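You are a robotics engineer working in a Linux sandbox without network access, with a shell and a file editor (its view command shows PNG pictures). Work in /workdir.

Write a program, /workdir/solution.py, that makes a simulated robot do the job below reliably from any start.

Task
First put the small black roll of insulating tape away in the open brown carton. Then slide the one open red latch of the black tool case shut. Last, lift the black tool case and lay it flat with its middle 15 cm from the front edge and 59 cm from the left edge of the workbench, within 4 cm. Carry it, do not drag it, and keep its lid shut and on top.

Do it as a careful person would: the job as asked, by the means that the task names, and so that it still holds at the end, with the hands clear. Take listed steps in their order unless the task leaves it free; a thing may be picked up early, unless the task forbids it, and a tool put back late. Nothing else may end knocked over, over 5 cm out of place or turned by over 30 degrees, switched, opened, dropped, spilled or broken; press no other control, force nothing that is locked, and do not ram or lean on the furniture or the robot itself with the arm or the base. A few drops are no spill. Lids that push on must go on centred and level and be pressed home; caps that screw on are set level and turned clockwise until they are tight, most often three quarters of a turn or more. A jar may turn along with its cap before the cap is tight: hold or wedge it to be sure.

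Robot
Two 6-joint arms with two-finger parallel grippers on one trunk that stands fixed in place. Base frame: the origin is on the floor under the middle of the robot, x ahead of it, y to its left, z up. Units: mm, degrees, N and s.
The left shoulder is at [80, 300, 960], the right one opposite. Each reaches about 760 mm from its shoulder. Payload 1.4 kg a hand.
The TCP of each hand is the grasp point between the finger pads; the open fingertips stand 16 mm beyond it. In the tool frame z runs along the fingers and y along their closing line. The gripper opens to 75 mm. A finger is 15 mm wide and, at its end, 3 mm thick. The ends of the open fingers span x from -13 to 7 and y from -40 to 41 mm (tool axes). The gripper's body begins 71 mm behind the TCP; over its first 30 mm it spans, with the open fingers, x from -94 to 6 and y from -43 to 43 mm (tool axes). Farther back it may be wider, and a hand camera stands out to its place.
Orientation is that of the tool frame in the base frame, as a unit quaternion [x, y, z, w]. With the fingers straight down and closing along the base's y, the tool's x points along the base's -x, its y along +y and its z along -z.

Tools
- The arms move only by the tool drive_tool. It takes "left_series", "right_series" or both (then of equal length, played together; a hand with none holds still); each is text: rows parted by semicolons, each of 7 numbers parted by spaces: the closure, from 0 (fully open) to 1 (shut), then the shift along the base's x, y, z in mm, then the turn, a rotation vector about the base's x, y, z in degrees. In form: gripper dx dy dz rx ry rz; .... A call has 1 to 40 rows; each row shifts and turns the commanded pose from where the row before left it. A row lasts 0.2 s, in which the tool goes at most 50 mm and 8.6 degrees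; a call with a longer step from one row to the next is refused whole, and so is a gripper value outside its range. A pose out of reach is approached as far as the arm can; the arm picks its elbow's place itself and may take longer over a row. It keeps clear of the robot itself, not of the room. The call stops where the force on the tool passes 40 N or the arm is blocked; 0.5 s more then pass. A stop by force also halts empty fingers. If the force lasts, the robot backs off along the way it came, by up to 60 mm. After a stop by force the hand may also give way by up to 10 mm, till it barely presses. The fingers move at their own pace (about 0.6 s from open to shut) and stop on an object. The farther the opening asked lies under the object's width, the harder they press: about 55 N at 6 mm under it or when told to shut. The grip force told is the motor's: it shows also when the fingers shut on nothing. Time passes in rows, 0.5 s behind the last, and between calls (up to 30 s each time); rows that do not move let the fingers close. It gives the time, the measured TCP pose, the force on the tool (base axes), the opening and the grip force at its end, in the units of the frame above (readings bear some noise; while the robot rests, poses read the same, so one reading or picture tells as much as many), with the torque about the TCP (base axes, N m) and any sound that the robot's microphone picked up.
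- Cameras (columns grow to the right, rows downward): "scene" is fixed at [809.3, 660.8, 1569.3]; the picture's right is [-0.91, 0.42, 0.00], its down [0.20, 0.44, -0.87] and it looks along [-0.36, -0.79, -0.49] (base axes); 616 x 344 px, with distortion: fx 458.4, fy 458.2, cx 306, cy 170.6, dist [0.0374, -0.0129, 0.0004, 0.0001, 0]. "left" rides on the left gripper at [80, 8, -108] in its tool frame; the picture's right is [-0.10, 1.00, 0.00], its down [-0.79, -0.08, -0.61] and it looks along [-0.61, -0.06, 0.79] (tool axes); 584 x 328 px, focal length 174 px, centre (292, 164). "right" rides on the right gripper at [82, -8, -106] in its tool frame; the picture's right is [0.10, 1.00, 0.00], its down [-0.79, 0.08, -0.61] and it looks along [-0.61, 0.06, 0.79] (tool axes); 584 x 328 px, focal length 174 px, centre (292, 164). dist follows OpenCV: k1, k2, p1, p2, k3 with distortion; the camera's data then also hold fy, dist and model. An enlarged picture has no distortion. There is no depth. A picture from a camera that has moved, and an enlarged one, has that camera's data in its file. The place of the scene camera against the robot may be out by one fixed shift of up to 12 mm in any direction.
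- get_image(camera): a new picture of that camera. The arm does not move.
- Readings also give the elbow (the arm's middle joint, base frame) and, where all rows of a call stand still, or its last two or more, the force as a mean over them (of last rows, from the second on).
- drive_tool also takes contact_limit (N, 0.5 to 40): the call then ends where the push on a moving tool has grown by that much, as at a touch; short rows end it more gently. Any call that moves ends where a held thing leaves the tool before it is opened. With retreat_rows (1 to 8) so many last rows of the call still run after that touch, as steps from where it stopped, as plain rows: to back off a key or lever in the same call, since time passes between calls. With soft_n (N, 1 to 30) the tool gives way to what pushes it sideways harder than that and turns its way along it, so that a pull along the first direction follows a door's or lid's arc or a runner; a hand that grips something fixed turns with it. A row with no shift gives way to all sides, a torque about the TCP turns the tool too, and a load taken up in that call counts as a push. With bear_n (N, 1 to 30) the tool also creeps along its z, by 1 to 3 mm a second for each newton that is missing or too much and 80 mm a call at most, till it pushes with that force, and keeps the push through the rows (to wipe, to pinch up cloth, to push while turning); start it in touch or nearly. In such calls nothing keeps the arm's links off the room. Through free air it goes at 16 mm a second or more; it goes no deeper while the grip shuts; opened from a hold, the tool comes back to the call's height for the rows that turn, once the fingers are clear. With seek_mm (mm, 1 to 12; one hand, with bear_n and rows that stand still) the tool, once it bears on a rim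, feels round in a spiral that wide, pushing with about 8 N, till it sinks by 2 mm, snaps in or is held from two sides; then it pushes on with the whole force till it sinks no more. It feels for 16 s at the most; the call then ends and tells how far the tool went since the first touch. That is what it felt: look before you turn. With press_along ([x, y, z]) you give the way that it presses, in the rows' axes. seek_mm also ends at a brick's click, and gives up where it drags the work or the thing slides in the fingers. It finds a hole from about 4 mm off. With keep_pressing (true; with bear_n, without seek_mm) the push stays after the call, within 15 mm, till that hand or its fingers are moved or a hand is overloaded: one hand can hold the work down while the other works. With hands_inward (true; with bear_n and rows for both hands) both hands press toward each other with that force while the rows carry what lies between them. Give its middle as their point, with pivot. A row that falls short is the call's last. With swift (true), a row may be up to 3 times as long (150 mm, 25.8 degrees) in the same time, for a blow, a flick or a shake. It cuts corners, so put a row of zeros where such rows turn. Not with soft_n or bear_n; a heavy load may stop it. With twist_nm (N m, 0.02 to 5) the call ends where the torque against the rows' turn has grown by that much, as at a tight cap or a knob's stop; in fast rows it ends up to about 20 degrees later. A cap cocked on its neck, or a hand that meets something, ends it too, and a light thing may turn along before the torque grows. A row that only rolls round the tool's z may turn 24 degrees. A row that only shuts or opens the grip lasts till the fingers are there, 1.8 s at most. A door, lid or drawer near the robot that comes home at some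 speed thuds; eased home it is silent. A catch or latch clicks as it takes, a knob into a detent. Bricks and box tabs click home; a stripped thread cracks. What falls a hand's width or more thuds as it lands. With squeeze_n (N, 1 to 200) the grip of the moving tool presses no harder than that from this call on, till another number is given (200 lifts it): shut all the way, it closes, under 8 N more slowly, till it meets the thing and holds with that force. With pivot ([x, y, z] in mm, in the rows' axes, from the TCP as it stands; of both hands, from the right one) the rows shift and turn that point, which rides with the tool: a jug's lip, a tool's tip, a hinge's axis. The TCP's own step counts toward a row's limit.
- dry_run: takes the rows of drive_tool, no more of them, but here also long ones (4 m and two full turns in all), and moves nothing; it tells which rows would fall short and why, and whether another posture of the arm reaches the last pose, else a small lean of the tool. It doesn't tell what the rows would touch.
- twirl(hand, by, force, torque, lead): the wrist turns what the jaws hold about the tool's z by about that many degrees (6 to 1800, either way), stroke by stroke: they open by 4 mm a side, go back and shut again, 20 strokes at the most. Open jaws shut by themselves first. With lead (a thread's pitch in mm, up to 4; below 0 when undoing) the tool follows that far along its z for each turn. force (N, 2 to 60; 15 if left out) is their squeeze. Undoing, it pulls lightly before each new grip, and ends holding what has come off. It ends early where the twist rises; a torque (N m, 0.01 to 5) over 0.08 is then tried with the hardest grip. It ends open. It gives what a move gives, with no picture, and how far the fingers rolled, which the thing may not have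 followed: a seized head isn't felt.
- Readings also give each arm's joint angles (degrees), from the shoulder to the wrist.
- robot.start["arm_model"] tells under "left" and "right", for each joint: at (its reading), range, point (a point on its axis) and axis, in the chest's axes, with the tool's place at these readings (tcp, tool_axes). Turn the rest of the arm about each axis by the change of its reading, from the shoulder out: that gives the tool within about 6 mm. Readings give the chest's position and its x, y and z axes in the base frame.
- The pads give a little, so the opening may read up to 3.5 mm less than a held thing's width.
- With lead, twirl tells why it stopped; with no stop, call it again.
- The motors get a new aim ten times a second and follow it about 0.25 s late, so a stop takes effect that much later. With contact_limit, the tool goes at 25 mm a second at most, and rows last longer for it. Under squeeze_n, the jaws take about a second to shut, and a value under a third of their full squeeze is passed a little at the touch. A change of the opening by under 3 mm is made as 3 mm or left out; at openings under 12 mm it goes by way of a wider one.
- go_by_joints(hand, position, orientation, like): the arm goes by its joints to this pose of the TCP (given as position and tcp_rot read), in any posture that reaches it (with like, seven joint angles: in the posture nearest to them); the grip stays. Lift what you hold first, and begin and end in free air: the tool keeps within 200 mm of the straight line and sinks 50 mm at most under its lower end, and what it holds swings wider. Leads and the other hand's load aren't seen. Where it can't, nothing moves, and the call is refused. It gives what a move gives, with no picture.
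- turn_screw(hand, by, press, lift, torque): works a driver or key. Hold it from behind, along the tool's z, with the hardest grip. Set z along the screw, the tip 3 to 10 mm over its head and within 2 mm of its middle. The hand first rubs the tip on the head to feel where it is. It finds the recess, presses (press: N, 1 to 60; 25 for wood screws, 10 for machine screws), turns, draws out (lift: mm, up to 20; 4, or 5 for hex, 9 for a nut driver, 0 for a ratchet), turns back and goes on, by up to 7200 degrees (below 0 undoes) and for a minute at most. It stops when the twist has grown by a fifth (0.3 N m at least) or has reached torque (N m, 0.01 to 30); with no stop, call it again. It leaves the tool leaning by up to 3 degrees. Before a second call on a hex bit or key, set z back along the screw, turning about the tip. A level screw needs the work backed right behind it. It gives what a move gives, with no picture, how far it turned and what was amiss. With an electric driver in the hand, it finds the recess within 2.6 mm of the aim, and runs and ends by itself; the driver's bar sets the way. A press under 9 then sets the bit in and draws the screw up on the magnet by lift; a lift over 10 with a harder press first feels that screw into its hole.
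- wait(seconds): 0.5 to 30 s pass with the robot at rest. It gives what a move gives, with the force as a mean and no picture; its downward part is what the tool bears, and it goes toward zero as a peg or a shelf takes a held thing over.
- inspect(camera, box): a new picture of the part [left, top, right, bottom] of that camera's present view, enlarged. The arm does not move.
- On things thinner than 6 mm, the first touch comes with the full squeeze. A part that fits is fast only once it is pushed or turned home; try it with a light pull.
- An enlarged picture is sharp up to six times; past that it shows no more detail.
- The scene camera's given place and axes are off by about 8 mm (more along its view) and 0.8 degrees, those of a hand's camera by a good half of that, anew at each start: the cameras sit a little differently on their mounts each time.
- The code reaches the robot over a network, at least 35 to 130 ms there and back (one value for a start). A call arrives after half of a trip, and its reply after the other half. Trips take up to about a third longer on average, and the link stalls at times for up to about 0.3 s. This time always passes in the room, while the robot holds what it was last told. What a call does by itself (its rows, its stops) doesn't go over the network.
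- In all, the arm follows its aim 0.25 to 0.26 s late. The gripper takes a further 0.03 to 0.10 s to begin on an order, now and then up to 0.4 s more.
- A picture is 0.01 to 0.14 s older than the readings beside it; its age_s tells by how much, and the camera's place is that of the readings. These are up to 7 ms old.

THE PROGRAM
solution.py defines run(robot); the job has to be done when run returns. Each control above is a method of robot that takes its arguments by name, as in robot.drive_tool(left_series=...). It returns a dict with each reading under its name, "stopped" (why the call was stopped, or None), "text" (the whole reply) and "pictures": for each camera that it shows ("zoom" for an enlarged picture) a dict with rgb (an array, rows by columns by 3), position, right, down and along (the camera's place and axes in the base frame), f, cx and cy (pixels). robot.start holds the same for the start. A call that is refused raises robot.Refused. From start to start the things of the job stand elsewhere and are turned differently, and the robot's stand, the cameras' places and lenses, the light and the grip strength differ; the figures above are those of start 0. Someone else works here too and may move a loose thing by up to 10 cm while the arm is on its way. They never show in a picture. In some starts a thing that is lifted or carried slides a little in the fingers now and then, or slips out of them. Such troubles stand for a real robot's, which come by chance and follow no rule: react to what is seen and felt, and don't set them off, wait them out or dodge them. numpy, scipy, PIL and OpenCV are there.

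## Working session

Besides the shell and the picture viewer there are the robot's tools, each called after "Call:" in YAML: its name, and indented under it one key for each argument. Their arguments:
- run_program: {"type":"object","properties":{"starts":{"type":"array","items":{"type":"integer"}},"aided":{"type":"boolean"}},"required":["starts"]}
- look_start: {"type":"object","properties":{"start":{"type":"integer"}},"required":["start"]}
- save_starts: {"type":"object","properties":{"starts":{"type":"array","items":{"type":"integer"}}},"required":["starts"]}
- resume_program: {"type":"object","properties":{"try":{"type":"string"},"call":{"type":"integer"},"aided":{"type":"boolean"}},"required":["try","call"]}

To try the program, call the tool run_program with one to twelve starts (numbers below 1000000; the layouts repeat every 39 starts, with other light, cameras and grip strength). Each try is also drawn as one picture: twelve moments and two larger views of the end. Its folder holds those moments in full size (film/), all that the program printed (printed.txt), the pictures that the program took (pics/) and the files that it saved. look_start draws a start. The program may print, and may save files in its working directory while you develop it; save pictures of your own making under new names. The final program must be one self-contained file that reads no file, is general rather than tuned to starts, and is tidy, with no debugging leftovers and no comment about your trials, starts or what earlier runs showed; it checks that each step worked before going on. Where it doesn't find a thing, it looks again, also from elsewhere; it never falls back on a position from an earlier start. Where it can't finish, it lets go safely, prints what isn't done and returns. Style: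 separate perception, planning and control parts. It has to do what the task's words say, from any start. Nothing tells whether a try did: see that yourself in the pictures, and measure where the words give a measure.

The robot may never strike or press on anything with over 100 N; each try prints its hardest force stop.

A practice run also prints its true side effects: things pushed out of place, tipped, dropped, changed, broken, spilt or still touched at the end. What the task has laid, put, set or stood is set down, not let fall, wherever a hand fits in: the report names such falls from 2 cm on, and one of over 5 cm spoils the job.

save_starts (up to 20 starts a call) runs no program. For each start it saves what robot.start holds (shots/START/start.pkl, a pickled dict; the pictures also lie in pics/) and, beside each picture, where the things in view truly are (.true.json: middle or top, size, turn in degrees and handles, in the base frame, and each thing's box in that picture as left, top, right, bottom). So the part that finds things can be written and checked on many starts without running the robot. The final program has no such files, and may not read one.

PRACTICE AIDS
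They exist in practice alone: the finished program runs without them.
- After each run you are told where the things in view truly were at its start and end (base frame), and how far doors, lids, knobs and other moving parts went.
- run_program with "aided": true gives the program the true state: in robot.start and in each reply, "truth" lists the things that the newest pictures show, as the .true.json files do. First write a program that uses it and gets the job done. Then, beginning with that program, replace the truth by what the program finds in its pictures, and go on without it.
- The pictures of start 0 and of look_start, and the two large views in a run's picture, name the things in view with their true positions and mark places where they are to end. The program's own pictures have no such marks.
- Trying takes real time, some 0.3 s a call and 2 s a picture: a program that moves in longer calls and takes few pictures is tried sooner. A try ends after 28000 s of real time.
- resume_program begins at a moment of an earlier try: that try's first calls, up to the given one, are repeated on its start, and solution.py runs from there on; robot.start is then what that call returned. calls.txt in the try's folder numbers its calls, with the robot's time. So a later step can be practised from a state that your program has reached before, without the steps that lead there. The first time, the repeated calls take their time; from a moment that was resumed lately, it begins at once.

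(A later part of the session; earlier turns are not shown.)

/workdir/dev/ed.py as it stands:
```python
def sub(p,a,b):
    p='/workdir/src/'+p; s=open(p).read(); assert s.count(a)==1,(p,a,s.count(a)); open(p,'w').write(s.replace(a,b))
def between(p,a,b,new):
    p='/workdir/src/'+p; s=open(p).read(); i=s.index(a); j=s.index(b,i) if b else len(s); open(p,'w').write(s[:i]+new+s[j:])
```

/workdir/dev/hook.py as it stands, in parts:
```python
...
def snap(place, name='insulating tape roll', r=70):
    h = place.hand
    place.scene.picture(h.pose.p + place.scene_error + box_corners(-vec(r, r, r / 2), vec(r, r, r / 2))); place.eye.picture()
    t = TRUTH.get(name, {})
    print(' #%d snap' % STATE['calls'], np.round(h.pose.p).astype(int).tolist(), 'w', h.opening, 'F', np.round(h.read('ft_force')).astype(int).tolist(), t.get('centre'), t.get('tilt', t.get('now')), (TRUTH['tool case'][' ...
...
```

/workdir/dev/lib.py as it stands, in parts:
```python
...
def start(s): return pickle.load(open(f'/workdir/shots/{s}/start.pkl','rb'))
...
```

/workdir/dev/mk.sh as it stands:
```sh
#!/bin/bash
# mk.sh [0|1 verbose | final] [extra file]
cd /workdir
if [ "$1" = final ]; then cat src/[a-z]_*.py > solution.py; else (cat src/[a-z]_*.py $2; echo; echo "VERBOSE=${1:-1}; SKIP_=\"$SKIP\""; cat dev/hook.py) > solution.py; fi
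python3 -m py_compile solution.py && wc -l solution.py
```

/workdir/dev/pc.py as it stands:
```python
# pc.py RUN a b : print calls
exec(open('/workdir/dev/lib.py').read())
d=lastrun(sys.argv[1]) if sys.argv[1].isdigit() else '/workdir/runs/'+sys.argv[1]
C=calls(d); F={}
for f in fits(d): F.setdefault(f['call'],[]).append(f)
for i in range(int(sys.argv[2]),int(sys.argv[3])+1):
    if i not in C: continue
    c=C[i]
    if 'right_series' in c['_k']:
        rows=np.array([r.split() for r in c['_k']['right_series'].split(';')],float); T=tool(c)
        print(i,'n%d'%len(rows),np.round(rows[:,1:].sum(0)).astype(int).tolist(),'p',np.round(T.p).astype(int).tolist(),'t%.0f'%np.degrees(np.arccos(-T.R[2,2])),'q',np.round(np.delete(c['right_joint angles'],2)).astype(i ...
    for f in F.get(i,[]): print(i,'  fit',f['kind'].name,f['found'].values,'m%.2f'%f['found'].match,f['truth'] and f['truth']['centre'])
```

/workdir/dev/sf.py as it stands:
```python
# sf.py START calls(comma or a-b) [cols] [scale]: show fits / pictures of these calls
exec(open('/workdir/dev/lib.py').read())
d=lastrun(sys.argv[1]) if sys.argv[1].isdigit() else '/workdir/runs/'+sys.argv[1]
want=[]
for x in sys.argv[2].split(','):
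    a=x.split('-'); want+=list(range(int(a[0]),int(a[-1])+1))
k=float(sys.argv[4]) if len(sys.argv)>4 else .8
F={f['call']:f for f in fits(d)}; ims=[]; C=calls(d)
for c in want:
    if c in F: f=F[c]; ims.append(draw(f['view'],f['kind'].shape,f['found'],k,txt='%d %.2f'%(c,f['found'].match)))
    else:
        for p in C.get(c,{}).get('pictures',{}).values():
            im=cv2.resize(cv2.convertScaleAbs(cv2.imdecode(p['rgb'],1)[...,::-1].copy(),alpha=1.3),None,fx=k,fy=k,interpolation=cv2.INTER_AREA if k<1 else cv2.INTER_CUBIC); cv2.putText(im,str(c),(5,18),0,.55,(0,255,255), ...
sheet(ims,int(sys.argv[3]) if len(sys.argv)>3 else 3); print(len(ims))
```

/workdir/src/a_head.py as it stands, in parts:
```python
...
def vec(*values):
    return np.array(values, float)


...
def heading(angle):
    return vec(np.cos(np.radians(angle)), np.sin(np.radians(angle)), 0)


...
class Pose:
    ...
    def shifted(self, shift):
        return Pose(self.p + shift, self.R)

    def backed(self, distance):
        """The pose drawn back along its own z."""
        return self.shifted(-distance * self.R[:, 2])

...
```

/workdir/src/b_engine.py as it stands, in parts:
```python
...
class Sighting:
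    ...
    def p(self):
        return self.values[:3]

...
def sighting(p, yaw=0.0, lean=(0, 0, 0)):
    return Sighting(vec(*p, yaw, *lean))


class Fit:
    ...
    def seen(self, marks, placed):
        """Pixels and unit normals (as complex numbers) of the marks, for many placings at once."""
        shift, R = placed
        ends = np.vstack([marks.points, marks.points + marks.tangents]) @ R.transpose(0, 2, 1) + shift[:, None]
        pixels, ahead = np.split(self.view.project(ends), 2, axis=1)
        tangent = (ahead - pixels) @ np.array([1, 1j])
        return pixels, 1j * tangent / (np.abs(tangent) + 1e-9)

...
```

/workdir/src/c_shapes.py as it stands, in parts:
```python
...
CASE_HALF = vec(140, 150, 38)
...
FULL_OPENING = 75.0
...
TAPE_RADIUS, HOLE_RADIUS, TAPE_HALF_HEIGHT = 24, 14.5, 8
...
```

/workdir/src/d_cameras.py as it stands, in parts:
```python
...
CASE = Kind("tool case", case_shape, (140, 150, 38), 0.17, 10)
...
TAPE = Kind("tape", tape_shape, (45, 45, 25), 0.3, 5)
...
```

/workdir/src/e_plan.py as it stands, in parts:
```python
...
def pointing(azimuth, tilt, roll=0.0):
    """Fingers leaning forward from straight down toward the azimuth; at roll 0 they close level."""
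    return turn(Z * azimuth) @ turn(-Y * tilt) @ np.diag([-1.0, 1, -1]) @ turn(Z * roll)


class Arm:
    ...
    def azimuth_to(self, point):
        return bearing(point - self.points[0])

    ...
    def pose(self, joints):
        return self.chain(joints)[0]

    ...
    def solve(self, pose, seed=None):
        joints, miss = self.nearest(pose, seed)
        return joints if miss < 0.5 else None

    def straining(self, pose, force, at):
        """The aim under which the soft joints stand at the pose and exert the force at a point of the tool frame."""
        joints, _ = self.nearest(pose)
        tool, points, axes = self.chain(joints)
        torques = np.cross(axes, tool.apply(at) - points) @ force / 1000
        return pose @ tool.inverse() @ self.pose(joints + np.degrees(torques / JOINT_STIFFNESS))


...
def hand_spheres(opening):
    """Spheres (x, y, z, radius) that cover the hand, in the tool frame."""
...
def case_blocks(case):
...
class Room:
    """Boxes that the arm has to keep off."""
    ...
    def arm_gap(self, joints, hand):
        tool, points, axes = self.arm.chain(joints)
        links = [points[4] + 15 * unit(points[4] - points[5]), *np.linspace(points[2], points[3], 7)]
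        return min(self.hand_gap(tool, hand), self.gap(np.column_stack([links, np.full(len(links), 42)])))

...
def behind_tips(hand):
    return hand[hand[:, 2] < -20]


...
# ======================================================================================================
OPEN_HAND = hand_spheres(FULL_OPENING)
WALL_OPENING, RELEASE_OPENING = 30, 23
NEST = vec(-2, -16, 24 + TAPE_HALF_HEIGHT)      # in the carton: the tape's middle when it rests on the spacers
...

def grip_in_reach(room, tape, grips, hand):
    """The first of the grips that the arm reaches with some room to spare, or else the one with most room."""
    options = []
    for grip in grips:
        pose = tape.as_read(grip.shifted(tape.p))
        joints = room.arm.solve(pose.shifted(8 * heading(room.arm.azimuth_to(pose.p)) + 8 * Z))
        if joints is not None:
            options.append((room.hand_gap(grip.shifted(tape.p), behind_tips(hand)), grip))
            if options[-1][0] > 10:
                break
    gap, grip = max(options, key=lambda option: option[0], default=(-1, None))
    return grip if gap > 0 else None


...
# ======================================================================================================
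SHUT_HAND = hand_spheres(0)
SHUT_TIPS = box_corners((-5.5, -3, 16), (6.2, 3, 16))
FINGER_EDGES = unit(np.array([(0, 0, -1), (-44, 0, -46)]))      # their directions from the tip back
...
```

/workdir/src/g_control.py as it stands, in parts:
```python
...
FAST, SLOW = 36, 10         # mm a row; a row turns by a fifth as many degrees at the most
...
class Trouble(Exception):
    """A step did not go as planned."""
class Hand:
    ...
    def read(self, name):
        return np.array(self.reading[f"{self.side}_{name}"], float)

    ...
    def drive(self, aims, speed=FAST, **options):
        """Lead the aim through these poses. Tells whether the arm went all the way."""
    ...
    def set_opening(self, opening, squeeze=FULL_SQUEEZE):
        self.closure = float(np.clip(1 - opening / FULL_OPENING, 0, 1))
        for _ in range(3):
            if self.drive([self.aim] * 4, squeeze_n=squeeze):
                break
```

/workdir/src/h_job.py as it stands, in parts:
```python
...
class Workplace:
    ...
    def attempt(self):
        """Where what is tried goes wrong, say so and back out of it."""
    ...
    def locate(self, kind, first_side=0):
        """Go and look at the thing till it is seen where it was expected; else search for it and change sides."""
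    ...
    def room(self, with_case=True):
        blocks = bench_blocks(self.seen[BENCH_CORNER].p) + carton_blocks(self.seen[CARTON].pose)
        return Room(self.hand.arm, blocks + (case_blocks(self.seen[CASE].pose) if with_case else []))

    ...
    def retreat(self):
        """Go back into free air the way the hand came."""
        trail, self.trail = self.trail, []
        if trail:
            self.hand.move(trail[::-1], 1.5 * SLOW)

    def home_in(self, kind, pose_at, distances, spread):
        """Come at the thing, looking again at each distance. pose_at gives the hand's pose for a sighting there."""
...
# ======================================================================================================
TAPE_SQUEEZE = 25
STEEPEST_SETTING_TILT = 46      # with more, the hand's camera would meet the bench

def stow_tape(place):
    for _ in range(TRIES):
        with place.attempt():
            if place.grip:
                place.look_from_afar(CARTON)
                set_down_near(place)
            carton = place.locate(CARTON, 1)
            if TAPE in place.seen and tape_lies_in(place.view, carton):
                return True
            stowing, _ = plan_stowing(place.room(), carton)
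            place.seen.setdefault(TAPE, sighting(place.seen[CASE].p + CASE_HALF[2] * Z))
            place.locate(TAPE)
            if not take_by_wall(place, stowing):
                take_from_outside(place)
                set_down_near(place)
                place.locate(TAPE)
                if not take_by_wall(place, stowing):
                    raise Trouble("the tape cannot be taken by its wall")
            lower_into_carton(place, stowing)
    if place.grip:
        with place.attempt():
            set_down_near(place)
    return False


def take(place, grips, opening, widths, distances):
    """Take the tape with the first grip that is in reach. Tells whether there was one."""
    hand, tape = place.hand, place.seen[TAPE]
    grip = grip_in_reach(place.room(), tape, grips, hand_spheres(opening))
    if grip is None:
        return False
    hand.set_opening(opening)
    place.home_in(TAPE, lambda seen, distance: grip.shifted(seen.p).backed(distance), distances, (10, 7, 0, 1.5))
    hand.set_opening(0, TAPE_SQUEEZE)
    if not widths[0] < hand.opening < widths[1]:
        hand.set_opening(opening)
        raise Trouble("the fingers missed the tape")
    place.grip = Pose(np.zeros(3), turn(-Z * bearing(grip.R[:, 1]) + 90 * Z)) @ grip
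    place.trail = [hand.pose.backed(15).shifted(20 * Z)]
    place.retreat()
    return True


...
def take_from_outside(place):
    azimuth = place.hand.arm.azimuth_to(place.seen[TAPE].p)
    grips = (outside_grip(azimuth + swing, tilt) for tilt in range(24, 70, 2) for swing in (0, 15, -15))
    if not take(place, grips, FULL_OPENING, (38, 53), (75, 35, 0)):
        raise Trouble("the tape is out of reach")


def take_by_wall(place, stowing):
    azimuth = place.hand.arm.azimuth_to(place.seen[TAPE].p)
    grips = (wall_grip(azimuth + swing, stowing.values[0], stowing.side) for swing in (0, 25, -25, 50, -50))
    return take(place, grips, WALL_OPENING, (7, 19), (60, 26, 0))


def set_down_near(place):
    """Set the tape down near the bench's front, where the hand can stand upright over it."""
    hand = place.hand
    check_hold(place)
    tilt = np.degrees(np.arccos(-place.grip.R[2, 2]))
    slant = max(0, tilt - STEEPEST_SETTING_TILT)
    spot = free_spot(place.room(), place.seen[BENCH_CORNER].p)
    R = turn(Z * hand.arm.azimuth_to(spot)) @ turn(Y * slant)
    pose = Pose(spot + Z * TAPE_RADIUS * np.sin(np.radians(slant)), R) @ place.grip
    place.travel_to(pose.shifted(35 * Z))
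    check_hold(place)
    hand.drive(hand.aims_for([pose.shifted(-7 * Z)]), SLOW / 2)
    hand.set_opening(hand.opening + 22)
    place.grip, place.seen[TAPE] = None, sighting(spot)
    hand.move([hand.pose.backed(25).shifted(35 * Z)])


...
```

```bash
cd /workdir; sed -n 60,163p src/c_shapes.py; cat > dev/t40.py <<'E'
exec(open('/workdir/dev/lib.py').read())
arm=Arm(start(0),'right')
for cx,cy in ((713,-335),(713,-385)):
  case=sighting((cx,cy,938)); room=Room(arm,case_blocks(case.pose))
  for tx in range(740,831,15):
    tip=vec(tx,cy-35,989); out=[]
    for roll in (60,75,90,-60,-75,-90):
      for tilt in range(30,85):
        R=pointing(arm.azimuth_to(tip),tilt,roll); tips=SHUT_TIPS@R.T
        P=Pose(tip-tips[np.argmin(tips[:,2])],R); j=arm.solve(P)
        if j is not None: out.append('r%d t%d g%.0f'%(roll,tilt,room.arm_gap(j,behind_tips(SHUT_HAND)))); break
    print(cy,tx,out)
E
python3 dev/t40.py
```

```text
    return [(np.array(edge) - Y * (FULL_OPENING - opening) / 2) * vec(1, side, 1) for edge in edges]


def fingers_shape(opening):
    def shape(_eye):
        lines = []
        for side, heel in ((1, -61.5), (-1, -68.2)):
            outer, inner, slanted = finger_corners(side, opening)
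            lines += [outer, inner, slanted[:3], [(6.2, edge[-1, 1], heel) for edge in (outer, inner)]]
        return [marks_along(EDGE, line, 3) for line in lines]
    return shape


def box_corners(low, high):
    return np.array(list(product(*zip(low, high))), float)


def gripper_solids(opening):
    """Convex parts of the gripper that hide things from its camera."""
    width = 25 + opening / 2
    fingers = [np.vstack(finger_corners(side, opening)) for side in (1, -1)]
    return fingers + [box_corners((-80, -width, -69), (6, -width + 60, -62)),
                      box_corners((-80, -45, -130), (0, 45, -72))]


# The carton: origin at the middle of its foot. Each panel is a corner and the two edges from it.
CARTON_HALF, CARTON_HEIGHT = vec(50, 55), 68


def carton_panels():
    (x, y), z = CARTON_HALF, CARTON_HEIGHT
    walls = [((-x, side * y, 0), (2 * x, 0, 0), (0, 0, z)) for side in (1, -1)]
    walls += [((side * x, -y, 0), (0, 2 * y, 0), (0, 0, z)) for side in (1, -1)]
    flaps = [((-x, y - 1, z), (2 * x, 0, 0), (0, 21, 66)), ((x - 1, -46, z), (0, 92, 0), (-4, 0, 37))]
    return np.array(walls + flaps + [((-x, -y, 0), (2 * x, 0, 0), (0, 2 * y, 0))], float)


def first_hit(panels, eye, points):
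    """How far each ray from the eye goes until it meets a panel, as a share of the way to its point."""
    rays = points - eye
    share = np.full(len(points), np.inf)
    for corner, a, b in panels:
        normal = np.cross(a, b)
        t = (corner - eye) @ normal / (rays @ normal + 1e-9)
        at = eye + t[:, None] * rays - corner
        inside = (np.abs(at @ a / (a @ a) - 0.5) < 0.5) & (np.abs(at @ b / (b @ b) - 0.5) < 0.5) & (t > 0)
        share = np.where(inside, np.minimum(share, t), share)
    return share


def carton_shape(eye):
    panels = carton_panels()
    lines = {}
    for corner, a, b in panels[:-1]:
        ring = [corner, corner + a, corner + a + b, corner + b, corner]
        lines.update({tuple(np.round((p + q) / 8)): (p, q) for p, q in zip(ring, ring[1:])})
    (edges,) = joined([marks_along(EDGE, line, 8) for line in lines.values()])
    edges = edges.where((1 - first_hit(panels, eye, edges.points)) * np.linalg.norm(eye) < 5)
    aside = unit(np.cross(edges.tangents, eye - edges.points))
    ahead, behind = (np.isfinite(first_hit(panels, eye, edges.points + 3 * sign * aside)) for sign in (1, -1))
    outline = replace(edges, cue=TO_BROWN).rising_to(aside * np.where(ahead, 1, -1)[:, None], eye)
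    return [outline.where(ahead != behind), replace(edges, weight=0.6).where(ahead & behind)]


def brown_patches(view, height):
    """Places of the carton-sized brown patches, taken at that height; the largest first."""
    mask = cv2.morphologyEx(((view.brownness() > 0.5) & (view.clear > 0)).astype(np.uint8), cv2.MORPH_OPEN, np.ones((3, 3)))
    _, _, stats, centres = cv2.connectedComponentsWithStats(mask)
    patches = []
    for area, centre in zip(stats[1:, cv2.CC_STAT_AREA], centres[1:]):
        place = view.on_level(centre, height)
        size = np.sqrt(area) / view.pixels_per_mm(place)
        if view.camera.local(place)[2] > 0 and 45 < size < 260:
            patches.append((size, place))
    return [place for _, place in sorted(patches, key=lambda patch: -patch[0])]


# The tape: origin at its middle.
TAPE_RADIUS, HOLE_RADIUS, TAPE_HALF_HEIGHT = 24, 14.5, 8


def tape_shape(eye):
    near = bearing(eye)
    wide = np.degrees(np.arccos(TAPE_RADIUS / max(np.hypot(*eye[:2]), TAPE_RADIUS + 5)))

    def arc(radius, z, low, high, sense):
        corners = [radius * heading(near + angle) + z * Z for angle in np.linspace(low, high, 25)]
        marks = marks_along(TO_LIGHT, corners, 4)
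        return marks.rising_to(sense * marks.points * vec(1, 1, 0), eye)

    marks = [arc(TAPE_RADIUS, -TAPE_HALF_HEIGHT, -wide, wide, 1), arc(TAPE_RADIUS, TAPE_HALF_HEIGHT, -wide, wide, -1),
             arc(HOLE_RADIUS, TAPE_HALF_HEIGHT, 60, 300, 1),
             replace(arc(TAPE_RADIUS, TAPE_HALF_HEIGHT, wide, 360 - wide, 1), cue=EDGE, weight=0.3)]
    for angle in (near - wide, near + wide):
        side = TAPE_RADIUS * heading(angle)
        upright = marks_along(TO_LIGHT, [side - TAPE_HALF_HEIGHT * Z, side + TAPE_HALF_HEIGHT * Z], 3)
        marks.append(upright.rising_to(side, eye))
    return marks


# The workbench: origin at the front left corner of its top. A light band runs round its dark mat.
BAND_WIDTH, BAND_HEIGHT = 4, 31


-335 740 ['r60 t54 g28', 'r75 t52 g29', 'r90 t49 g29', 'r-60 t54 g28', 'r-75 t52 g29', 'r-90 t49 g29']
-335 755 ['r60 t58 g23', 'r75 t56 g27', 'r90 t53 g26', 'r-60 t58 g26', 'r-75 t56 g27', 'r-90 t53 g26']
-335 770 ['r60 t62 g13', 'r75 t59 g25', 'r90 t56 g24', 'r-60 t62 g24', 'r-75 t59 g25', 'r-90 t56 g24']
-335 785 ['r60 t65 g6', 'r75 t63 g20', 'r90 t60 g21', 'r-60 t66 g17', 'r-75 t63 g20', 'r-90 t61 g20']
-335 800 ['r60 t70 g-6', 'r75 t68 g12', 'r90 t65 g14', 'r-60 t70 g7', 'r-75 t68 g12', 'r-90 t65 g14']
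-335 815 ['r60 t75 g-18', 'r75 t73 g3', 'r90 t70 g6', 'r-60 t75 g-4', 'r-75 t73 g3', 'r-90 t70 g6']
-335 830 ['r60 t81 g-32', 'r75 t79 g-9', 'r90 t77 g-6', 'r-60 t81 g-19', 'r-75 t79 g-7', 'r-90 t77 g-6']
-385 740 ['r60 t56 g27', 'r75 t54 g28', 'r90 t51 g28', 'r-60 t56 g27', 'r-75 t54 g28', 'r-90 t51 g28']
-385 755 ['r60 t60 g18', 'r75 t57 g26', 'r90 t54 g25', 'r-60 t60 g25', 'r-75 t57 g26', 'r-90 t54 g25']
-385 770 ['r60 t63 g11', 'r75 t61 g23', 'r90 t58 g23', 'r-60 t63 g23', 'r-75 t61 g23', 'r-90 t58 g23']
-385 785 ['r60 t67 g1', 'r75 t65 g17', 'r90 t62 g20', 'r-60 t67 g14', 'r-75 t65 g17', 'r-90 t62 g20']
-385 800 ['r60 t72 g-11', 'r75 t70 g8', 'r90 t67 g11', 'r-60 t72 g3', 'r-75 t70 g8', 'r-90 t67 g11']
-385 815 ['r60 t77 g-23', 'r75 t75 g-0', 'r90 t73 g1', 'r-60 t77 g-9', 'r-75 t75 g-0', 'r-90 t73 g1']
-385 830 ['r60 t84 g-39', 'r75 t83 g-18', 'r90 t80 g-11', 'r-60 t84 g-26', 'r-75 t83 g-14', 'r-90 t80 g-11']
```

```bash
cd /workdir; cat > /tmp/e.py <<'E'
exec(open('/workdir/dev/ed.py').read())
sub('e_plan.py','OPEN_HAND = hand_spheres(FULL_OPENING)\n','SHUT_HAND = hand_spheres(0)\n')
sub('e_plan.py','''SHUT_HAND = hand_spheres(0)
SHUT_TIPS''','SHUT_TIPS')
sub('e_plan.py','''def grip_in_reach(''','''def hook_grip(azimuth, tilt, roll, along):
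    """The shut fingers on their side, where they reach farthest, with their tips in the tape's hole."""
    R = pointing(azimuth, tilt, roll)
    return Pose(along * heading(azimuth) + (TAPE_HALF_HEIGHT - 1) * Z - 16 * R[:, 2], R)


def grip_in_reach(''')
between('h_job.py','''            place.locate(TAPE)
            if not take_by_wall''','            lower_into_carton','            fetch_tape(place, stowing)\n')
sub('h_job.py','''def take(place, grips''','''def fetch_tape(place, stowing):
    """Take the tape by its wall. Where it lies too far for that, it is first carried or drawn nearer."""
    for _ in range(5):
        place.locate(TAPE)
        if take_by_wall(place, stowing):
            return
        if take_from_outside(place):
            set_down_near(place)
        else:
            draw_nearer(place)
    raise Trouble("the tape cannot be brought within reach")


def take(place, grips''')
sub('h_job.py','''    if not take(place, grips, FULL_OPENING, (38, 53), (75, 35, 0)):
        raise Trouble("the tape is out of reach")
''','''    return take(place, grips, FULL_OPENING, (38, 53), (75, 35, 0))
''')
sub('h_job.py','''def set_down_near(place):''','''def draw_nearer(place):
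    """Hook the fingertips into the tape's hole and draw it toward the robot."""
    hand, tape = place.hand, place.seen[TAPE]
    azimuth = hand.arm.azimuth_to(tape.p)
    grips = (hook_grip(azimuth, tilt, roll, along)
             for along in (4, -4, -12) for tilt in range(40, 76, 2) for roll in (90, -90))
    grip = grip_in_reach(place.room(), tape, grips, SHUT_HAND)
    if grip is None:
        raise Trouble("the tape is out of reach")
    hand.set_opening(0, TAPE_SQUEEZE)
    place.home_in(TAPE, lambda seen, distance: grip.shifted(seen.p + 0.3 * distance * Z).backed(distance),
                  (70, 28, 0), (10, 7, 0, 1.5))
    snap(place)
    tape, hooked = place.seen[TAPE], Pose(hand.pose.p, hand.aim.R)
    way = -np.clip(tape.p[0] - place.seen[CASE].p[0] + 30, 40, 130) * heading(azimuth)
    for share in (0, 0.3, 0.6, 1):
        hand.drive([hand.arm.straining(hooked.shifted(share * way), -HOOK_PRESS * Z, 16 * Z)], SLOW)
        snap(place)
    place.seen[TAPE], place.trail = sighting(tape.p + way), [hand.pose.backed(10).shifted(45 * Z)]
    hand.drive([hand.pose], SLOW)
    place.retreat()


def set_down_near(place):''')
sub('h_job.py','TAPE_SQUEEZE = 25\n','TAPE_SQUEEZE, HOOK_PRESS = 25, 4\n')
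E
python3 /tmp/e.py; grep -n "OPEN_HAND" src/*.py; SKIP="shut_latch move_case" dev/mk.sh 0; python3 dev/pc.py 28 12 30 | cut -c1-150;  python3 dev/pc.py 6 36 75 | cut -c1-150
```

```text
1681 solution.py
12   fit tool case [ 691.7 -353.4  929.4   -1.     0.4    0.    -0. ] m0.50 [713.0, -335.0, 919.0]
13 n18 [77, -39, 40, 63, -13, -71] p [581, -378, 1169] t46 q [-16, 29, 41, 65, 83, 88] F [-10, 3, -8] w 75.0  
14   fit tool case [ 720.3 -337.6  927.2    0.8   -1.1    1.2    1.4] m0.39 [713.0, -335.0, 919.0]
14   fit tool case [ 719.5 -331.7  928.1    2.    -1.5    1.4   -0.1] m0.36 [713.0, -335.0, 919.0]
15 n16 [-91, 255, -37, -2, 12, 32] p [497, -128, 1127] t34 q [14, 22, 54, 71, 83, 85] F [6, 0, 4] w 75.0  
16 n1 [-7, 4, 6, 0, 0, 1] p [490, -122, 1127] t33 q [14, 21, 54, 72, 83, 85] F [0, 0, -2] w 75.0  
17   fit carton [478.9 -92.7 891.4  41.3  -3.2  -0.1   1.2] m0.43 [476.0, -100.0, 934.0]
17   fit carton [482.7 -97.7 890.9  42.5  -1.5   1.4   0.1] m0.42 [476.0, -100.0, 934.0]
18 n17 [135, -210, -48, -58, -28, 41] p [619, -329, 1092] t51 q [-3, 35, 45, 49, 89, 0] F [-9, 2, -5] w 75.0  
19 n1 [6, -3, -13, 0, 1, -1] p [625, -332, 1079] t50 q [-3, 36, 46, 48, 90, 0] F [-10, 1, -6] w 75.0  
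20   fit tape [ 734.9 -374.   973.2    0.    -0.7    0.2   -0. ] m0.56 [720.0, -370.0, 984.0]
21 n4 [0, 0, 0, 0, 0, 0] p [625, -332, 1079] t50 q [-3, 36, 46, 48, 90, 0] F [-5, 1, -1] w 75.0  
22 n12 [38, -34, -62, -1, -10, -3] p [666, -364, 1007] t59 q [-6, 36, 69, 17, 91, 0] F [11, -2, 3] w 75.0  
23 n1 [-2, -2, 10, 0, -1, 0] p [664, -366, 1015] t60 q [-6, 35, 70, 16, 91, 0] F [11, 0, 2] w 75.0  
24   fit tape [ 736.7 -384.2  977.1    0.    -1.9    1.8   -0.3] m0.22 [792.0, -342.0, 984.0]
25 n21 [-157, 247, 107, 67, 32, -26] p [508, -125, 1123] t33 q [14, 26, 48, 74, 85, 85] F [-1, -2, -1] w 75.0  
26   fit carton [488.  -94.6 890.4  42.1  -3.    3.4   0.5] m0.35 [476.0, -100.0, 934.0]
27 n18 [132, -239, -36, -58, -25, 39] p [636, -360, 1087] t49 q [-6, 51, 16, 64, 89, 0] F [4, -1, -1] w 75.0  
28   fit tape [ 806.7 -341.9  971.1    0.    -0.5    1.1    0.1] m0.57 [792.0, -342.0, 984.0]
29 n18 [-120, 239, 33, 58, 25, -40] p [522, -125, 1122] t34 q [14, 29, 43, 74, 85, 85] F [9, 2, 6] w 75.0  
30   fit carton [ 482.3 -103.   890.    42.3   -0.2    1.7    0.3] m0.33 [476.0, -100.0, 934.0]
36 n1 [3, -1, 9, 0, -1, 0] p [459, -337, 975] t47 q [-5, -2, 118, 17, 90, 0] F [-1, 0, -2] w 68.8  
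37 n33 [-1, -1, 80, 3, 29, 0] p [460, -337, 1062] t19 q [-5, 26, 52, 82, 90, 0] F [-8, 0, -5] w 68.8  
38   fit tape [ 473.6 -338.9  897.9   -0.     0.1   -1.1   -0. ] m0.54 [472.0, -340.0, 908.0]
39 n4 [0, 0, 0, 0, 0, 0] p [460, -337, 1063] t19 q [-5, 26, 52, 83, 90, 0] F [-5, 0, -4] w 29.9  
40 n17 [-8, 16, -94, 0, 0, 0] p [451, -322, 965] t18 q [-3, 19, 85, 58, 90, 2] F [4, 0, 2] w 29.9  
41   fit tape [ 474.6 -339.1  903.3   -0.     0.1   -1.5   -0. ] m0.47 [472.0, -340.0, 908.0]
42 n3 [12, 0, -23, 0, -2, 0] p [464, -322, 949] t21 q [-3, 20, 88, 51, 90, 2] F [-4, 0, 0] w 29.9  
43 n1 [-1, 0, -7, 0, 1, 0] p [464, -322, 943] t20 q [-3, 20, 89, 50, 90, 2] F [2, 0, 3] w 29.9  
44   fit tape [ 475.  -339.6  904.2   -0.     0.2   -1.2   -0. ] m0.46 [472.0, -340.0, 908.0]
45 n3 [8, -1, -25, 0, 1, 0] p [472, -323, 917] t19 q [-3, 24, 90, 47, 90, 2] F [2, -1, 2] w 29.9  
46 n4 [0, 0, 0, 0, 0, 0] p [472, -322, 916] t19 q [-3, 24, 90, 47, 90, 2] F [0, 0, 2] w 12.2  
47 n3 [-5, 0, 34, 0, 0, 0] p [463, -321, 938] t18 q [-3, 23, 86, 53, 90, 2] F [-3, -1, -4] w 12.2  
48 n1 [4, 0, 12, 0, -2, 0] p [467, -322, 950] t19 q [-3, 22, 84, 55, 91, 2] F [-4, 0, -4] w 12.2  
49 n40 [-3, 368, 115, 37, -7, -32] p [560, -83, 1187] t52 q [21, 39, 18, 71, 97, 72] F [-1, -1, -1] w 12.2  OOR
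50 n6 [-96, 129, -121, -3, 23, 2] p [464, 40, 1066] t29 q [39, 43, 30, 80, 101, 89] F [-7, -6, -7] w 12.2  
51   fit carton [472.4  31.  906.1 221.7   0.3   3.4  -0.5] m0.30 [466.0, 30.0, 934.0]
52   fit carton [483.1  34.2 901.6 221.6   0.1   0.   -0. ] m0.33 [466.0, 30.0, 934.0]
53 n33 [12, -364, -109, -35, 0, 34] p [477, -318, 950] t17 q [-2, 26, 78, 58, 91, 3] F [4, 0, 0] w 12.2  
54 n1 [-1, -6, 7, 0, -1, 0] p [476, -322, 955] t18 q [-3, 26, 79, 58, 91, 3] F [1, 0, -1] w 12.2  
55 n8 [-1, -2, -40, 0, 0, 0] p [476, -326, 920] t19 q [-3, 25, 87, 49, 91, 2] F [4, 0, 0] w 12.2  
56 n4 [0, 0, 0, 0, 0, 0] p [475, -326, 918] t19 q [-3, 25, 88, 49, 91, 2] F [4, -1, 2] w 34.6  
57 n2 [-8, 1, 59, 0, 0, 0] p [465, -325, 973] t18 q [-3, 22, 79, 60, 91, 2] F [-1, 0, -3] w 34.6  
58 n26 [19, 345, 157, 47, -3, -37] p [486, 17, 1137] t38 q [30, 43, 18, 81, 85, 86] F [-1, -1, -1] w 34.6  
59   fit carton [467.2  36.7 905.6 221.6  -0.4   0.6   0.1] m0.32 [466.0, 30.0, 934.0]
60 n19 [-28, -356, -82, -46, 5, 37] p [459, -334, 1049] t17 q [-5, 27, 55, 81, 90, 1] F [10, 0, 6] w 34.6  
61   fit tape [ 481.  -344.1  896.6   -0.     0.1   -0.6   -0. ] m0.56 [477.0, -343.0, 908.0]
62 n4 [0, 0, 0, 0, 0, 0] p [458, -335, 1049] t17 q [-5, 26, 55, 81, 90, 1] F [4, 0, 2] w 30.2  
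63 n25 [-14, 11, -87, -1, -14, 0] p [445, -327, 965] t31 q [-4, 7, 103, 40, 91, 2] F [3, -1, 1] w 30.2  
64   fit tape [ 481.3 -340.2  896.6   -0.     0.2   -0.7    0. ] m0.02 [546.0, -293.0, 908.0]
65 n28 [36, 328, 170, 58, 4, -26] p [481, 1, 1140] t42 q [29, 26, 50, 62, 84, 87] F [-9, -5, -8] w 30.2  
66   fit carton [468.8  34.3 905.  221.8   0.3   1.    0.1] m0.35 [466.0, 30.0, 934.0]
67 n18 [-21, -343, -96, -50, 8, 37] p [463, -337, 1040] t18 q [-5, 26, 58, 78, 90, 1] F [5, 1, 4] w 30.2  
68   fit tape [ 557.5 -291.5  896.8   -0.     0.2   -0.3    0. ] m0.57 [549.0, -291.0, 908.0]
69 n4 [0, 0, 0, 0, 0, 0] p [463, -337, 1040] t18 q [-5, 26, 58, 78, 90, 1] F [4, 0, 2] w 30.2  
70 n12 [57, 61, -77, 0, -12, 7] p [516, -280, 961] t29 q [3, 24, 82, 46, 91, 2] F [5, 0, 2] w 30.2  
71   fit tape [ 553.8 -290.7  903.    -0.     0.7   -1.1   -0. ] m0.50 [549.0, -291.0, 908.0]
72 n3 [17, 5, -22, 1, -1, 0] p [533, -276, 947] t31 q [3, 26, 83, 40, 91, 2] F [-7, 0, 0] w 30.2  
73 n1 [0, 1, -8, 0, 1, 0] p [533, -274, 938] t30 q [3, 27, 83, 40, 91, 2] F [-5, 0, -1] w 30.2  
74   fit tape [ 553.8 -291.2  904.4   -0.     0.9   -1.1   -0. ] m0.49 [549.0, -291.0, 908.0]
75 n3 [13, -1, -19, 0, 0, 0] p [542, -276, 917] t30 q [3, 30, 83, 37, 91, 2] F [-4, -1, -1] w 30.2  
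```

Call:
run_program:
  starts: [28,36]
  aided: true

```text
start 28: the program ran to its end; ended at 145 s after 71 calls; force stops 0; side effects: none; picture: runs/039_start28/film.png
truly, at the start (base frame, mm): insulating tape roll middle [720.0, -370.0, 984.0], turned -90.0 degrees; small carton middle [476.0, -100.0, 934.0], turned 40.0 degrees; left case latch middle [611.0, -208.0, 938.0], slid to 26.0 (shut 0.0, open 26.0); tool case middle [713.0, -335.0, 919.0], turned -90.0 degrees; workbench top top [730.0, -610.0, 900.0], turned -90.0 degrees; back carton flap middle [434.0, -51.0, 1001.0], turned to -0.0 degrees (shut -100.0, open 104.0); side carton flap middle [512.0, -70.0, 986.0], turned to 0.0 degrees (shut -130.0, open 80.0); right case latch middle [598.0, -439.0, 938.0], slid to 0.0 (shut 0.0, open 26.0); cable scrap middle [672.0, 521.0, 904.0], turned -50.0 degrees; cable scrap middle [733.0, 540.0, 904.0], turned -90.0 degrees; tool case lid middle [715.0, -335.0, 962.0], turned to -0.0 degrees (shut 0.0, open 175.0)
truly, at the end (base frame, mm): insulating tape roll middle [484.0, -116.0, 932.0], turned -49.0 degrees; small carton middle [476.0, -100.0, 934.0], turned 40.0 degrees; left case latch middle [611.0, -208.0, 938.0], slid to 26.0 (shut 0.0, open 26.0); tool case middle [713.0, -335.0, 919.0], turned -90.0 degrees; workbench top top [730.0, -610.0, 900.0], turned -90.0 degrees; side carton flap middle [512.0, -70.0, 986.0], turned to 0.0 degrees (shut -130.0, open 80.0); back carton flap middle [434.0, -51.0, 1001.0], turned to -0.0 degrees (shut -100.0, open 104.0); brass spacer middle [505.0, -102.0, 914.0], turned 80.0 degrees; brass spacer middle [470.0, -131.0, 914.0], turned 40.0 degrees; brass spacer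 middle [474.0, -101.0, 914.0], turned 60.0 degrees; wired control panel middle [746.0, -33.0, 922.0], turned -90.0 degrees; tool case lid middle [715.0, -335.0, 962.0], turned to -0.0 degrees (shut 0.0, open 175.0); cable scrap middle [672.0, 521.0, 904.0], turned -50.0 degrees; lamp lower arm middle [880.0, -67.0, 1137.0], turned to -0.0 degrees (shut -3.0, open 45.0); cable scrap middle [733.0, 540.0, 904.0], turned -90.0 degrees
truly, parts that move: left case latch slides from 0 (shut) to 26 (open) mm: 26 at the start, 26 to 26 on the way, 26 at the end; back carton flap turns from -100 (shut) to 104 (open) degrees: -0 at the start, -0 to -0 on the way, -0 at the end; side carton flap turns from -130 (shut) to 80 (open) degrees: 0 at the start, 0 to 0 on the way, 0 at the end; right case latch slides from 0 (shut) to 26 (open) mm: 0 at the start, 0 to 0 on the way, 0 at the end; tool case lid turns from 0 (shut) to 175 (open) degrees: -0 at the start, -0 to -0 on the way, -0 at the end; lamp upper arm turns from -30 (shut) to 50 (open) degrees: -0 at the start, -0 to -0 on the way, -0 at the end; drill trigger slides from 0 (shut) to 8 (open) mm: -0 at the start, -0 to -0 on the way, -0 at the end; magnifier lamp head turns from -40 (shut) to 40 (open) degrees: -0 at the start, -0 to -0 on the way, -0 at the end
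Done.

start 36: the program ran to its end; ended at 131 s after 61 calls; force stops 0; side effects: none; picture: runs/039_start36/film.png
truly, at the start (base frame, mm): insulating tape roll middle [670.0, -420.0, 984.0], turned -90.0 degrees; small carton middle [512.0, -78.0, 934.0], turned 126.0 degrees; left case latch middle [561.0, -258.0, 938.0], slid to 26.0 (shut 0.0, open 26.0); tool case middle [663.0, -385.0, 919.0], turned -90.0 degrees; workbench top top [680.0, -660.0, 900.0], turned -90.0 degrees; back carton flap middle [459.0, -115.0, 1001.0], turned to -0.0 degrees (shut -100.0, open 104.0); cable scrap middle [622.0, 471.0, 904.0], turned -50.0 degrees; right case latch middle [548.0, -489.0, 938.0], slid to 0.0 (shut 0.0, open 26.0); side carton flap middle [485.0, -40.0, 986.0], turned to 0.0 degrees (shut -130.0, open 80.0); cable scrap middle [683.0, 490.0, 904.0], turned -90.0 degrees; tool case lid middle [665.0, -385.0, 962.0], turned to -0.0 degrees (shut 0.0, open 175.0); wired control panel middle [696.0, -83.0, 922.0], turned -90.0 degrees; flux pen middle [641.0, -601.0, 910.0], turned 138.0 degrees
truly, at the end (base frame, mm): insulating tape roll middle [519.0, -71.0, 932.0], turned -37.0 degrees; small carton middle [512.0, -78.0, 934.0], turned 126.0 degrees; left case latch middle [561.0, -258.0, 938.0], slid to 26.0 (shut 0.0, open 26.0); tool case middle [663.0, -385.0, 919.0], turned -90.0 degrees; back carton flap middle [459.0, -115.0, 1001.0], turned to -0.0 degrees (shut -100.0, open 104.0); side carton flap middle [485.0, -40.0, 986.0], turned to 0.0 degrees (shut -130.0, open 80.0); brass spacer middle [543.0, -87.0, 914.0], turned 126.0 degrees; brass spacer middle [513.0, -80.0, 914.0], turned 146.0 degrees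; brass spacer middle [516.0, -49.0, 914.0], turned 166.0 degrees; wired control panel middle [696.0, -83.0, 922.0], turned -90.0 degrees; cable scrap middle [622.0, 471.0, 904.0], turned -50.0 degrees; lamp lower arm middle [830.0, -117.0, 1137.0], turned to -0.0 degrees (shut -3.0, open 45.0); tool case lid middle [665.0, -385.0, 962.0], turned to -0.0 degrees (shut 0.0, open 175.0); lamp swivel middle [828.0, 49.0, 1002.0], turned to -0.0 degrees (shut -100.0, open 5.0)
truly, parts that move: left case latch slides from 0 (shut) to 26 (open) mm: 26 at the start, 26 to 26 on the way, 26 at the end; back carton flap turns from -100 (shut) to 104 (open) degrees: -0 at the start, -0 to -0 on the way, -0 at the end; right case latch slides from 0 (shut) to 26 (open) mm: 0 at the start, 0 to 0 on the way, 0 at the end; side carton flap turns from -130 (shut) to 80 (open) degrees: 0 at the start, 0 to 0 on the way, 0 at the end; tool case lid turns from 0 (shut) to 175 (open) degrees: -0 at the start, -0 to -0 on the way, -0 at the end; lamp upper arm turns from -30 (shut) to 50 (open) degrees: -0 at the start, -0 to -0 on the way, -0 at the end; lamp lower arm turns from -3 (shut) to 45 (open) degrees: -0 at the start, -0 to -0 on the way, -0 at the end; lamp swivel turns from -100 (shut) to 5 (open) degrees: -0 at the start, -0 to -0 on the way, -0 at the end
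Done.
```

Call:
resume_program:
  try: "038_start28"
  call: 25
  aided: true

```text
start 28: the program ran to its end; ended at 237 s after 101 calls; force stops 0; side effects: none; picture: runs/040_start28/film.png
truly, at the start (base frame, mm): insulating tape roll middle [720.0, -370.0, 984.0], turned -90.0 degrees; small carton middle [476.0, -100.0, 934.0], turned 40.0 degrees; left case latch middle [611.0, -208.0, 938.0], slid to 26.0 (shut 0.0, open 26.0); tool case middle [713.0, -335.0, 919.0], turned -90.0 degrees; workbench top top [730.0, -610.0, 900.0], turned -90.0 degrees; back carton flap middle [434.0, -51.0, 1001.0], turned to -0.0 degrees (shut -100.0, open 104.0); side carton flap middle [512.0, -70.0, 986.0], turned to 0.0 degrees (shut -130.0, open 80.0); right case latch middle [598.0, -439.0, 938.0], slid to 0.0 (shut 0.0, open 26.0); cable scrap middle [672.0, 521.0, 904.0], turned -50.0 degrees; cable scrap middle [733.0, 540.0, 904.0], turned -90.0 degrees; tool case lid middle [715.0, -335.0, 962.0], turned to -0.0 degrees (shut 0.0, open 175.0)
truly, at the end (base frame, mm): insulating tape roll middle [482.0, -116.0, 932.0], turned -60.0 degrees; small carton middle [476.0, -100.0, 934.0], turned 40.0 degrees; left case latch middle [611.0, -208.0, 938.0], slid to 26.0 (shut 0.0, open 26.0); tool case middle [713.0, -335.0, 919.0], turned -90.0 degrees; workbench top top [730.0, -610.0, 900.0], turned -90.0 degrees; side carton flap middle [512.0, -70.0, 986.0], turned to 0.0 degrees (shut -130.0, open 80.0); back carton flap middle [434.0, -51.0, 1001.0], turned to -0.0 degrees (shut -100.0, open 104.0); brass spacer middle [505.0, -102.0, 914.0], turned 80.0 degrees; brass spacer middle [470.0, -132.0, 914.0], turned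 40.0 degrees; brass spacer middle [474.0, -101.0, 914.0], turned 60.0 degrees; tool case lid middle [715.0, -335.0, 962.0], turned to -0.0 degrees (shut 0.0, open 175.0); wired control panel middle [746.0, -33.0, 922.0], turned -90.0 degrees; cable scrap middle [672.0, 521.0, 904.0], turned -50.0 degrees; lamp lower arm middle [880.0, -67.0, 1137.0], turned to -0.0 degrees (shut -3.0, open 45.0); cable scrap middle [733.0, 540.0, 904.0], turned -90.0 degrees
truly, parts that move: left case latch slides from 0 (shut) to 26 (open) mm: 26 at the start, 26 to 26 on the way, 26 at the end; back carton flap turns from -100 (shut) to 104 (open) degrees: -0 at the start, -0 to -0 on the way, -0 at the end; side carton flap turns from -130 (shut) to 80 (open) degrees: 0 at the start, 0 to 0 on the way, 0 at the end; right case latch slides from 0 (shut) to 26 (open) mm: 0 at the start, 0 to 0 on the way, 0 at the end; tool case lid turns from 0 (shut) to 175 (open) degrees: -0 at the start, -0 to -0 on the way, -0 at the end; lamp upper arm turns from -30 (shut) to 50 (open) degrees: -0 at the start, -0 to -0 on the way, -0 at the end; drill trigger slides from 0 (shut) to 8 (open) mm: -0 at the start, -0 to -0 on the way, -0 at the end; magnifier lamp head turns from -40 (shut) to 40 (open) degrees: -0 at the start, -0 to -0 on the way, -0 at the end
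 #35 snap [784, -338, 995] w 0.0 F [14, -2, 3] [795.0, -342.0, 984.0] 0 
 #38 snap [778, -339, 994] w 0.0 F [-10, 1, 3] [789.0, -342.0, 984.0] 0 
 #41 snap [750, -336, 994] w 0.0 F [12, -2, 4] [762.0, -338.0, 984.0] 0 
 #44 snap [715, -332, 994] w 0.0 F [11, -2, 4] [727.0, -334.0, 984.0] 0 
 #47 snap [668, -328, 993] w 0.0 F [6, 0, 4] [680.0, -329.0, 984.0] 0 
Done.
```

```bash
cd /workdir; python3 dev/pc.py 28 22 56 | cut -c1-150; python3 dev/sf.py 28 29-35,46,47 3 .75
```

```text
22   fit tape [ 804.5 -343.4  974.1    0.    -0.3    0.2    0. ] m0.59 [792.0, -342.0, 984.0]
23 n4 [0, 0, 0, 0, 0, 0] p [620, -335, 1078] t50 q [-4, 34, 49, 47, 90, 0] F [1, -1, 1] w 0.0  
24 n18 [102, -3, -41, 75, -20, -48] p [720, -338, 1046] t66 q [-8, 41, 67, 6, 86, 87] F [-8, 2, -1] w 0.0  
25 n1 [2, -1, -9, 1, 0, 0] p [722, -338, 1038] t66 q [-8, 41, 67, 5, 86, 88] F [-3, 1, -1] w 0.0  
26   fit tape [ 800.  -342.6  976.3   -0.    -1.6   -0.     0. ] m0.49 [792.0, -342.0, 984.0]
27 n5 [33, -2, -28, -2, 0, 0] p [756, -342, 1007] t66 q [-8, 52, 55, 7, 87, 87] F [-5, 0, -1] w 0.0  
28 n1 [0, 2, 3, 0, 0, 0] p [756, -342, 1008] t66 q [-8, 52, 55, 7, 86, 87] F [-8, 0, -2] w 0.0  
29   fit tape [ 800.  -338.7  978.1   -0.    -1.9   -0.2    0.2] m0.46 [792.0, -342.0, 984.0]
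30 n3 [25, 4, -16, -1, 0, 0] p [781, -338, 995] t67 q [-7, 60, 43, 10, 87, 87] F [-15, 1, -3] w 0.0  
31 n1 [1, 0, -4, 0, 1, 0] p [782, -338, 994] t67 q [-7, 62, 41, 11, 87, 86] F [-13, 0, -1] w 0.0  
32 n1 [-1, 0, -3, 0, 0, 0] p [784, -338, 995] t68 q [-7, 61, 42, 9, 87, 86] F [6, -1, 2] w 0.0  
33 n1 [-2, 0, -3, 0, 1, 0] p [784, -338, 995] t68 q [-7, 61, 42, 9, 87, 87] F [14, -2, 3] w 0.0  
36 n4 [-8, -1, -27, 0, 8, 0] p [778, -339, 994] t63 q [-7, 64, 34, 20, 87, 86] F [-10, 1, 3] w 0.0  
39 n4 [-36, 2, 2, 0, 0, 0] p [750, -336, 994] t64 q [-7, 51, 58, 6, 87, 86] F [12, -2, 4] w 0.0  
42 n4 [-35, 2, 3, 0, 0, 0] p [715, -332, 994] t64 q [-7, 42, 75, 0, 87, 86] F [11, -2, 4] w 0.0  
45 n5 [-47, 3, 3, 0, 0, 0] p [668, -328, 993] t63 q [-8, 31, 92, -6, 87, 86] F [6, 0, 4] w 0.0  
48 n5 [13, 3, 42, 0, -7, 0] p [668, -326, 995] t64 q [-8, 31, 92, -7, 87, 86] F [-1, 0, -3] w 0.0  
49 n4 [-9, -1, 48, 0, 0, 0] p [659, -327, 1036] t63 q [-8, 27, 88, 2, 86, 86] F [-2, 1, -3] w 0.0  
50 n25 [-62, -1, 62, -70, 21, 52] p [595, -329, 1113] t47 q [-3, 39, 30, 65, 89, 0] F [-10, 0, -7] w 0.0  
51 n1 [2, 1, -15, -1, 1, 0] p [599, -328, 1085] t44 q [-3, 38, 38, 60, 90, 0] F [13, -1, 6] w 0.0  
52 n1 [-2, 0, 13, 0, -2, 0] p [597, -327, 1100] t46 q [-3, 36, 38, 60, 90, 0] F [-8, 0, -6] w 0.0  
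53   fit tape [ 690.5 -329.   972.3    0.    -0.4    0.4    0. ] m0.55 [679.0, -329.0, 984.0]
54 n4 [0, 0, 0, 0, 0, 0] p [597, -327, 1104] t47 q [-3, 36, 38, 59, 90, 0] F [6, 0, 2] w 75.0  
55 n13 [30, 1, -75, 0, -3, 0] p [627, -327, 1027] t49 q [-3, 34, 61, 36, 90, 0] F [10, 0, 4] w 75.0  
56   fit tape [ 686.5 -325.9  979.8    0.    -1.9    0.8    0.1] m0.43 [679.0, -329.0, 984.0]
5
```

View /workdir/pics/a.png

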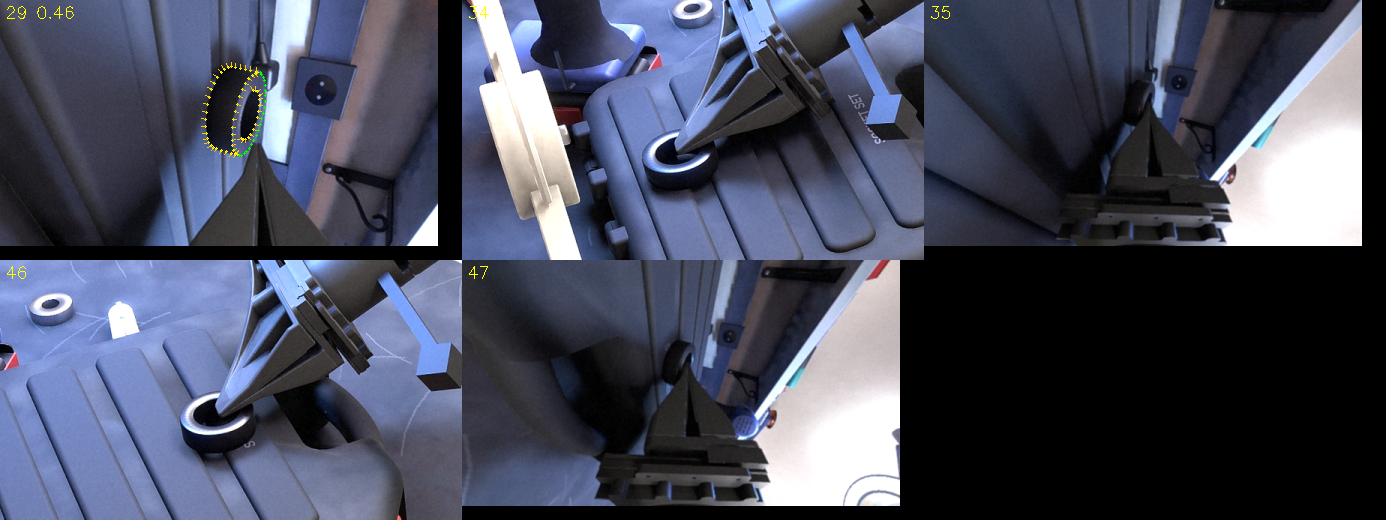

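```bash
cd /workdir; cat > /tmp/e.py <<'E'
exec(open('/workdir/dev/ed.py').read())
between('h_job.py','''    snap(place)
    tape, hooked''','''    place.seen[TAPE], place.trail = sighting(tape.p + way)''','''    tape, hooked = place.seen[TAPE], Pose(hand.pose.p, hand.aim.R)
    way = -np.clip(tape.p[0] - place.seen[CASE].p[0] + 30, 40, 130) * heading(azimuth)
    hand.drive([hand.arm.straining(hooked.shifted(share * way), -HOOK_PRESS * Z, 16 * Z)
                for share in np.linspace(0, 1, 4)], SLOW)
''')
E
python3 /tmp/e.py; cat > dev/x4.py <<'E'

_hg = hook_grip
def hook_grip(azimuth, tilt, roll, along): return _hg(azimuth, max(tilt, 72), roll, -12)
_dn = draw_nearer
def draw_nearer(place):
    snap(place); _dn(place); snap(place)
def set_down_near(place): raise SystemExit
def take_from_outside(place):
    if place.seen[TAPE].p[0] < 730: raise KeyboardInterrupt
    return False
def stow_tape(place):
    place.seen[TAPE] = sighting(place.seen[CASE].p + CASE_HALF[2] * Z)
    for _ in range(3):
        with place.attempt():
            if place.locate(TAPE).p[0] < 720: break
            draw_nearer(place)
    return True
STEPS = ((survey, ''), (stow_tape, ''))
E
SKIP="shut_latch move_case" dev/mk.sh 0 dev/x4.py
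```

```text
1697 solution.py
```

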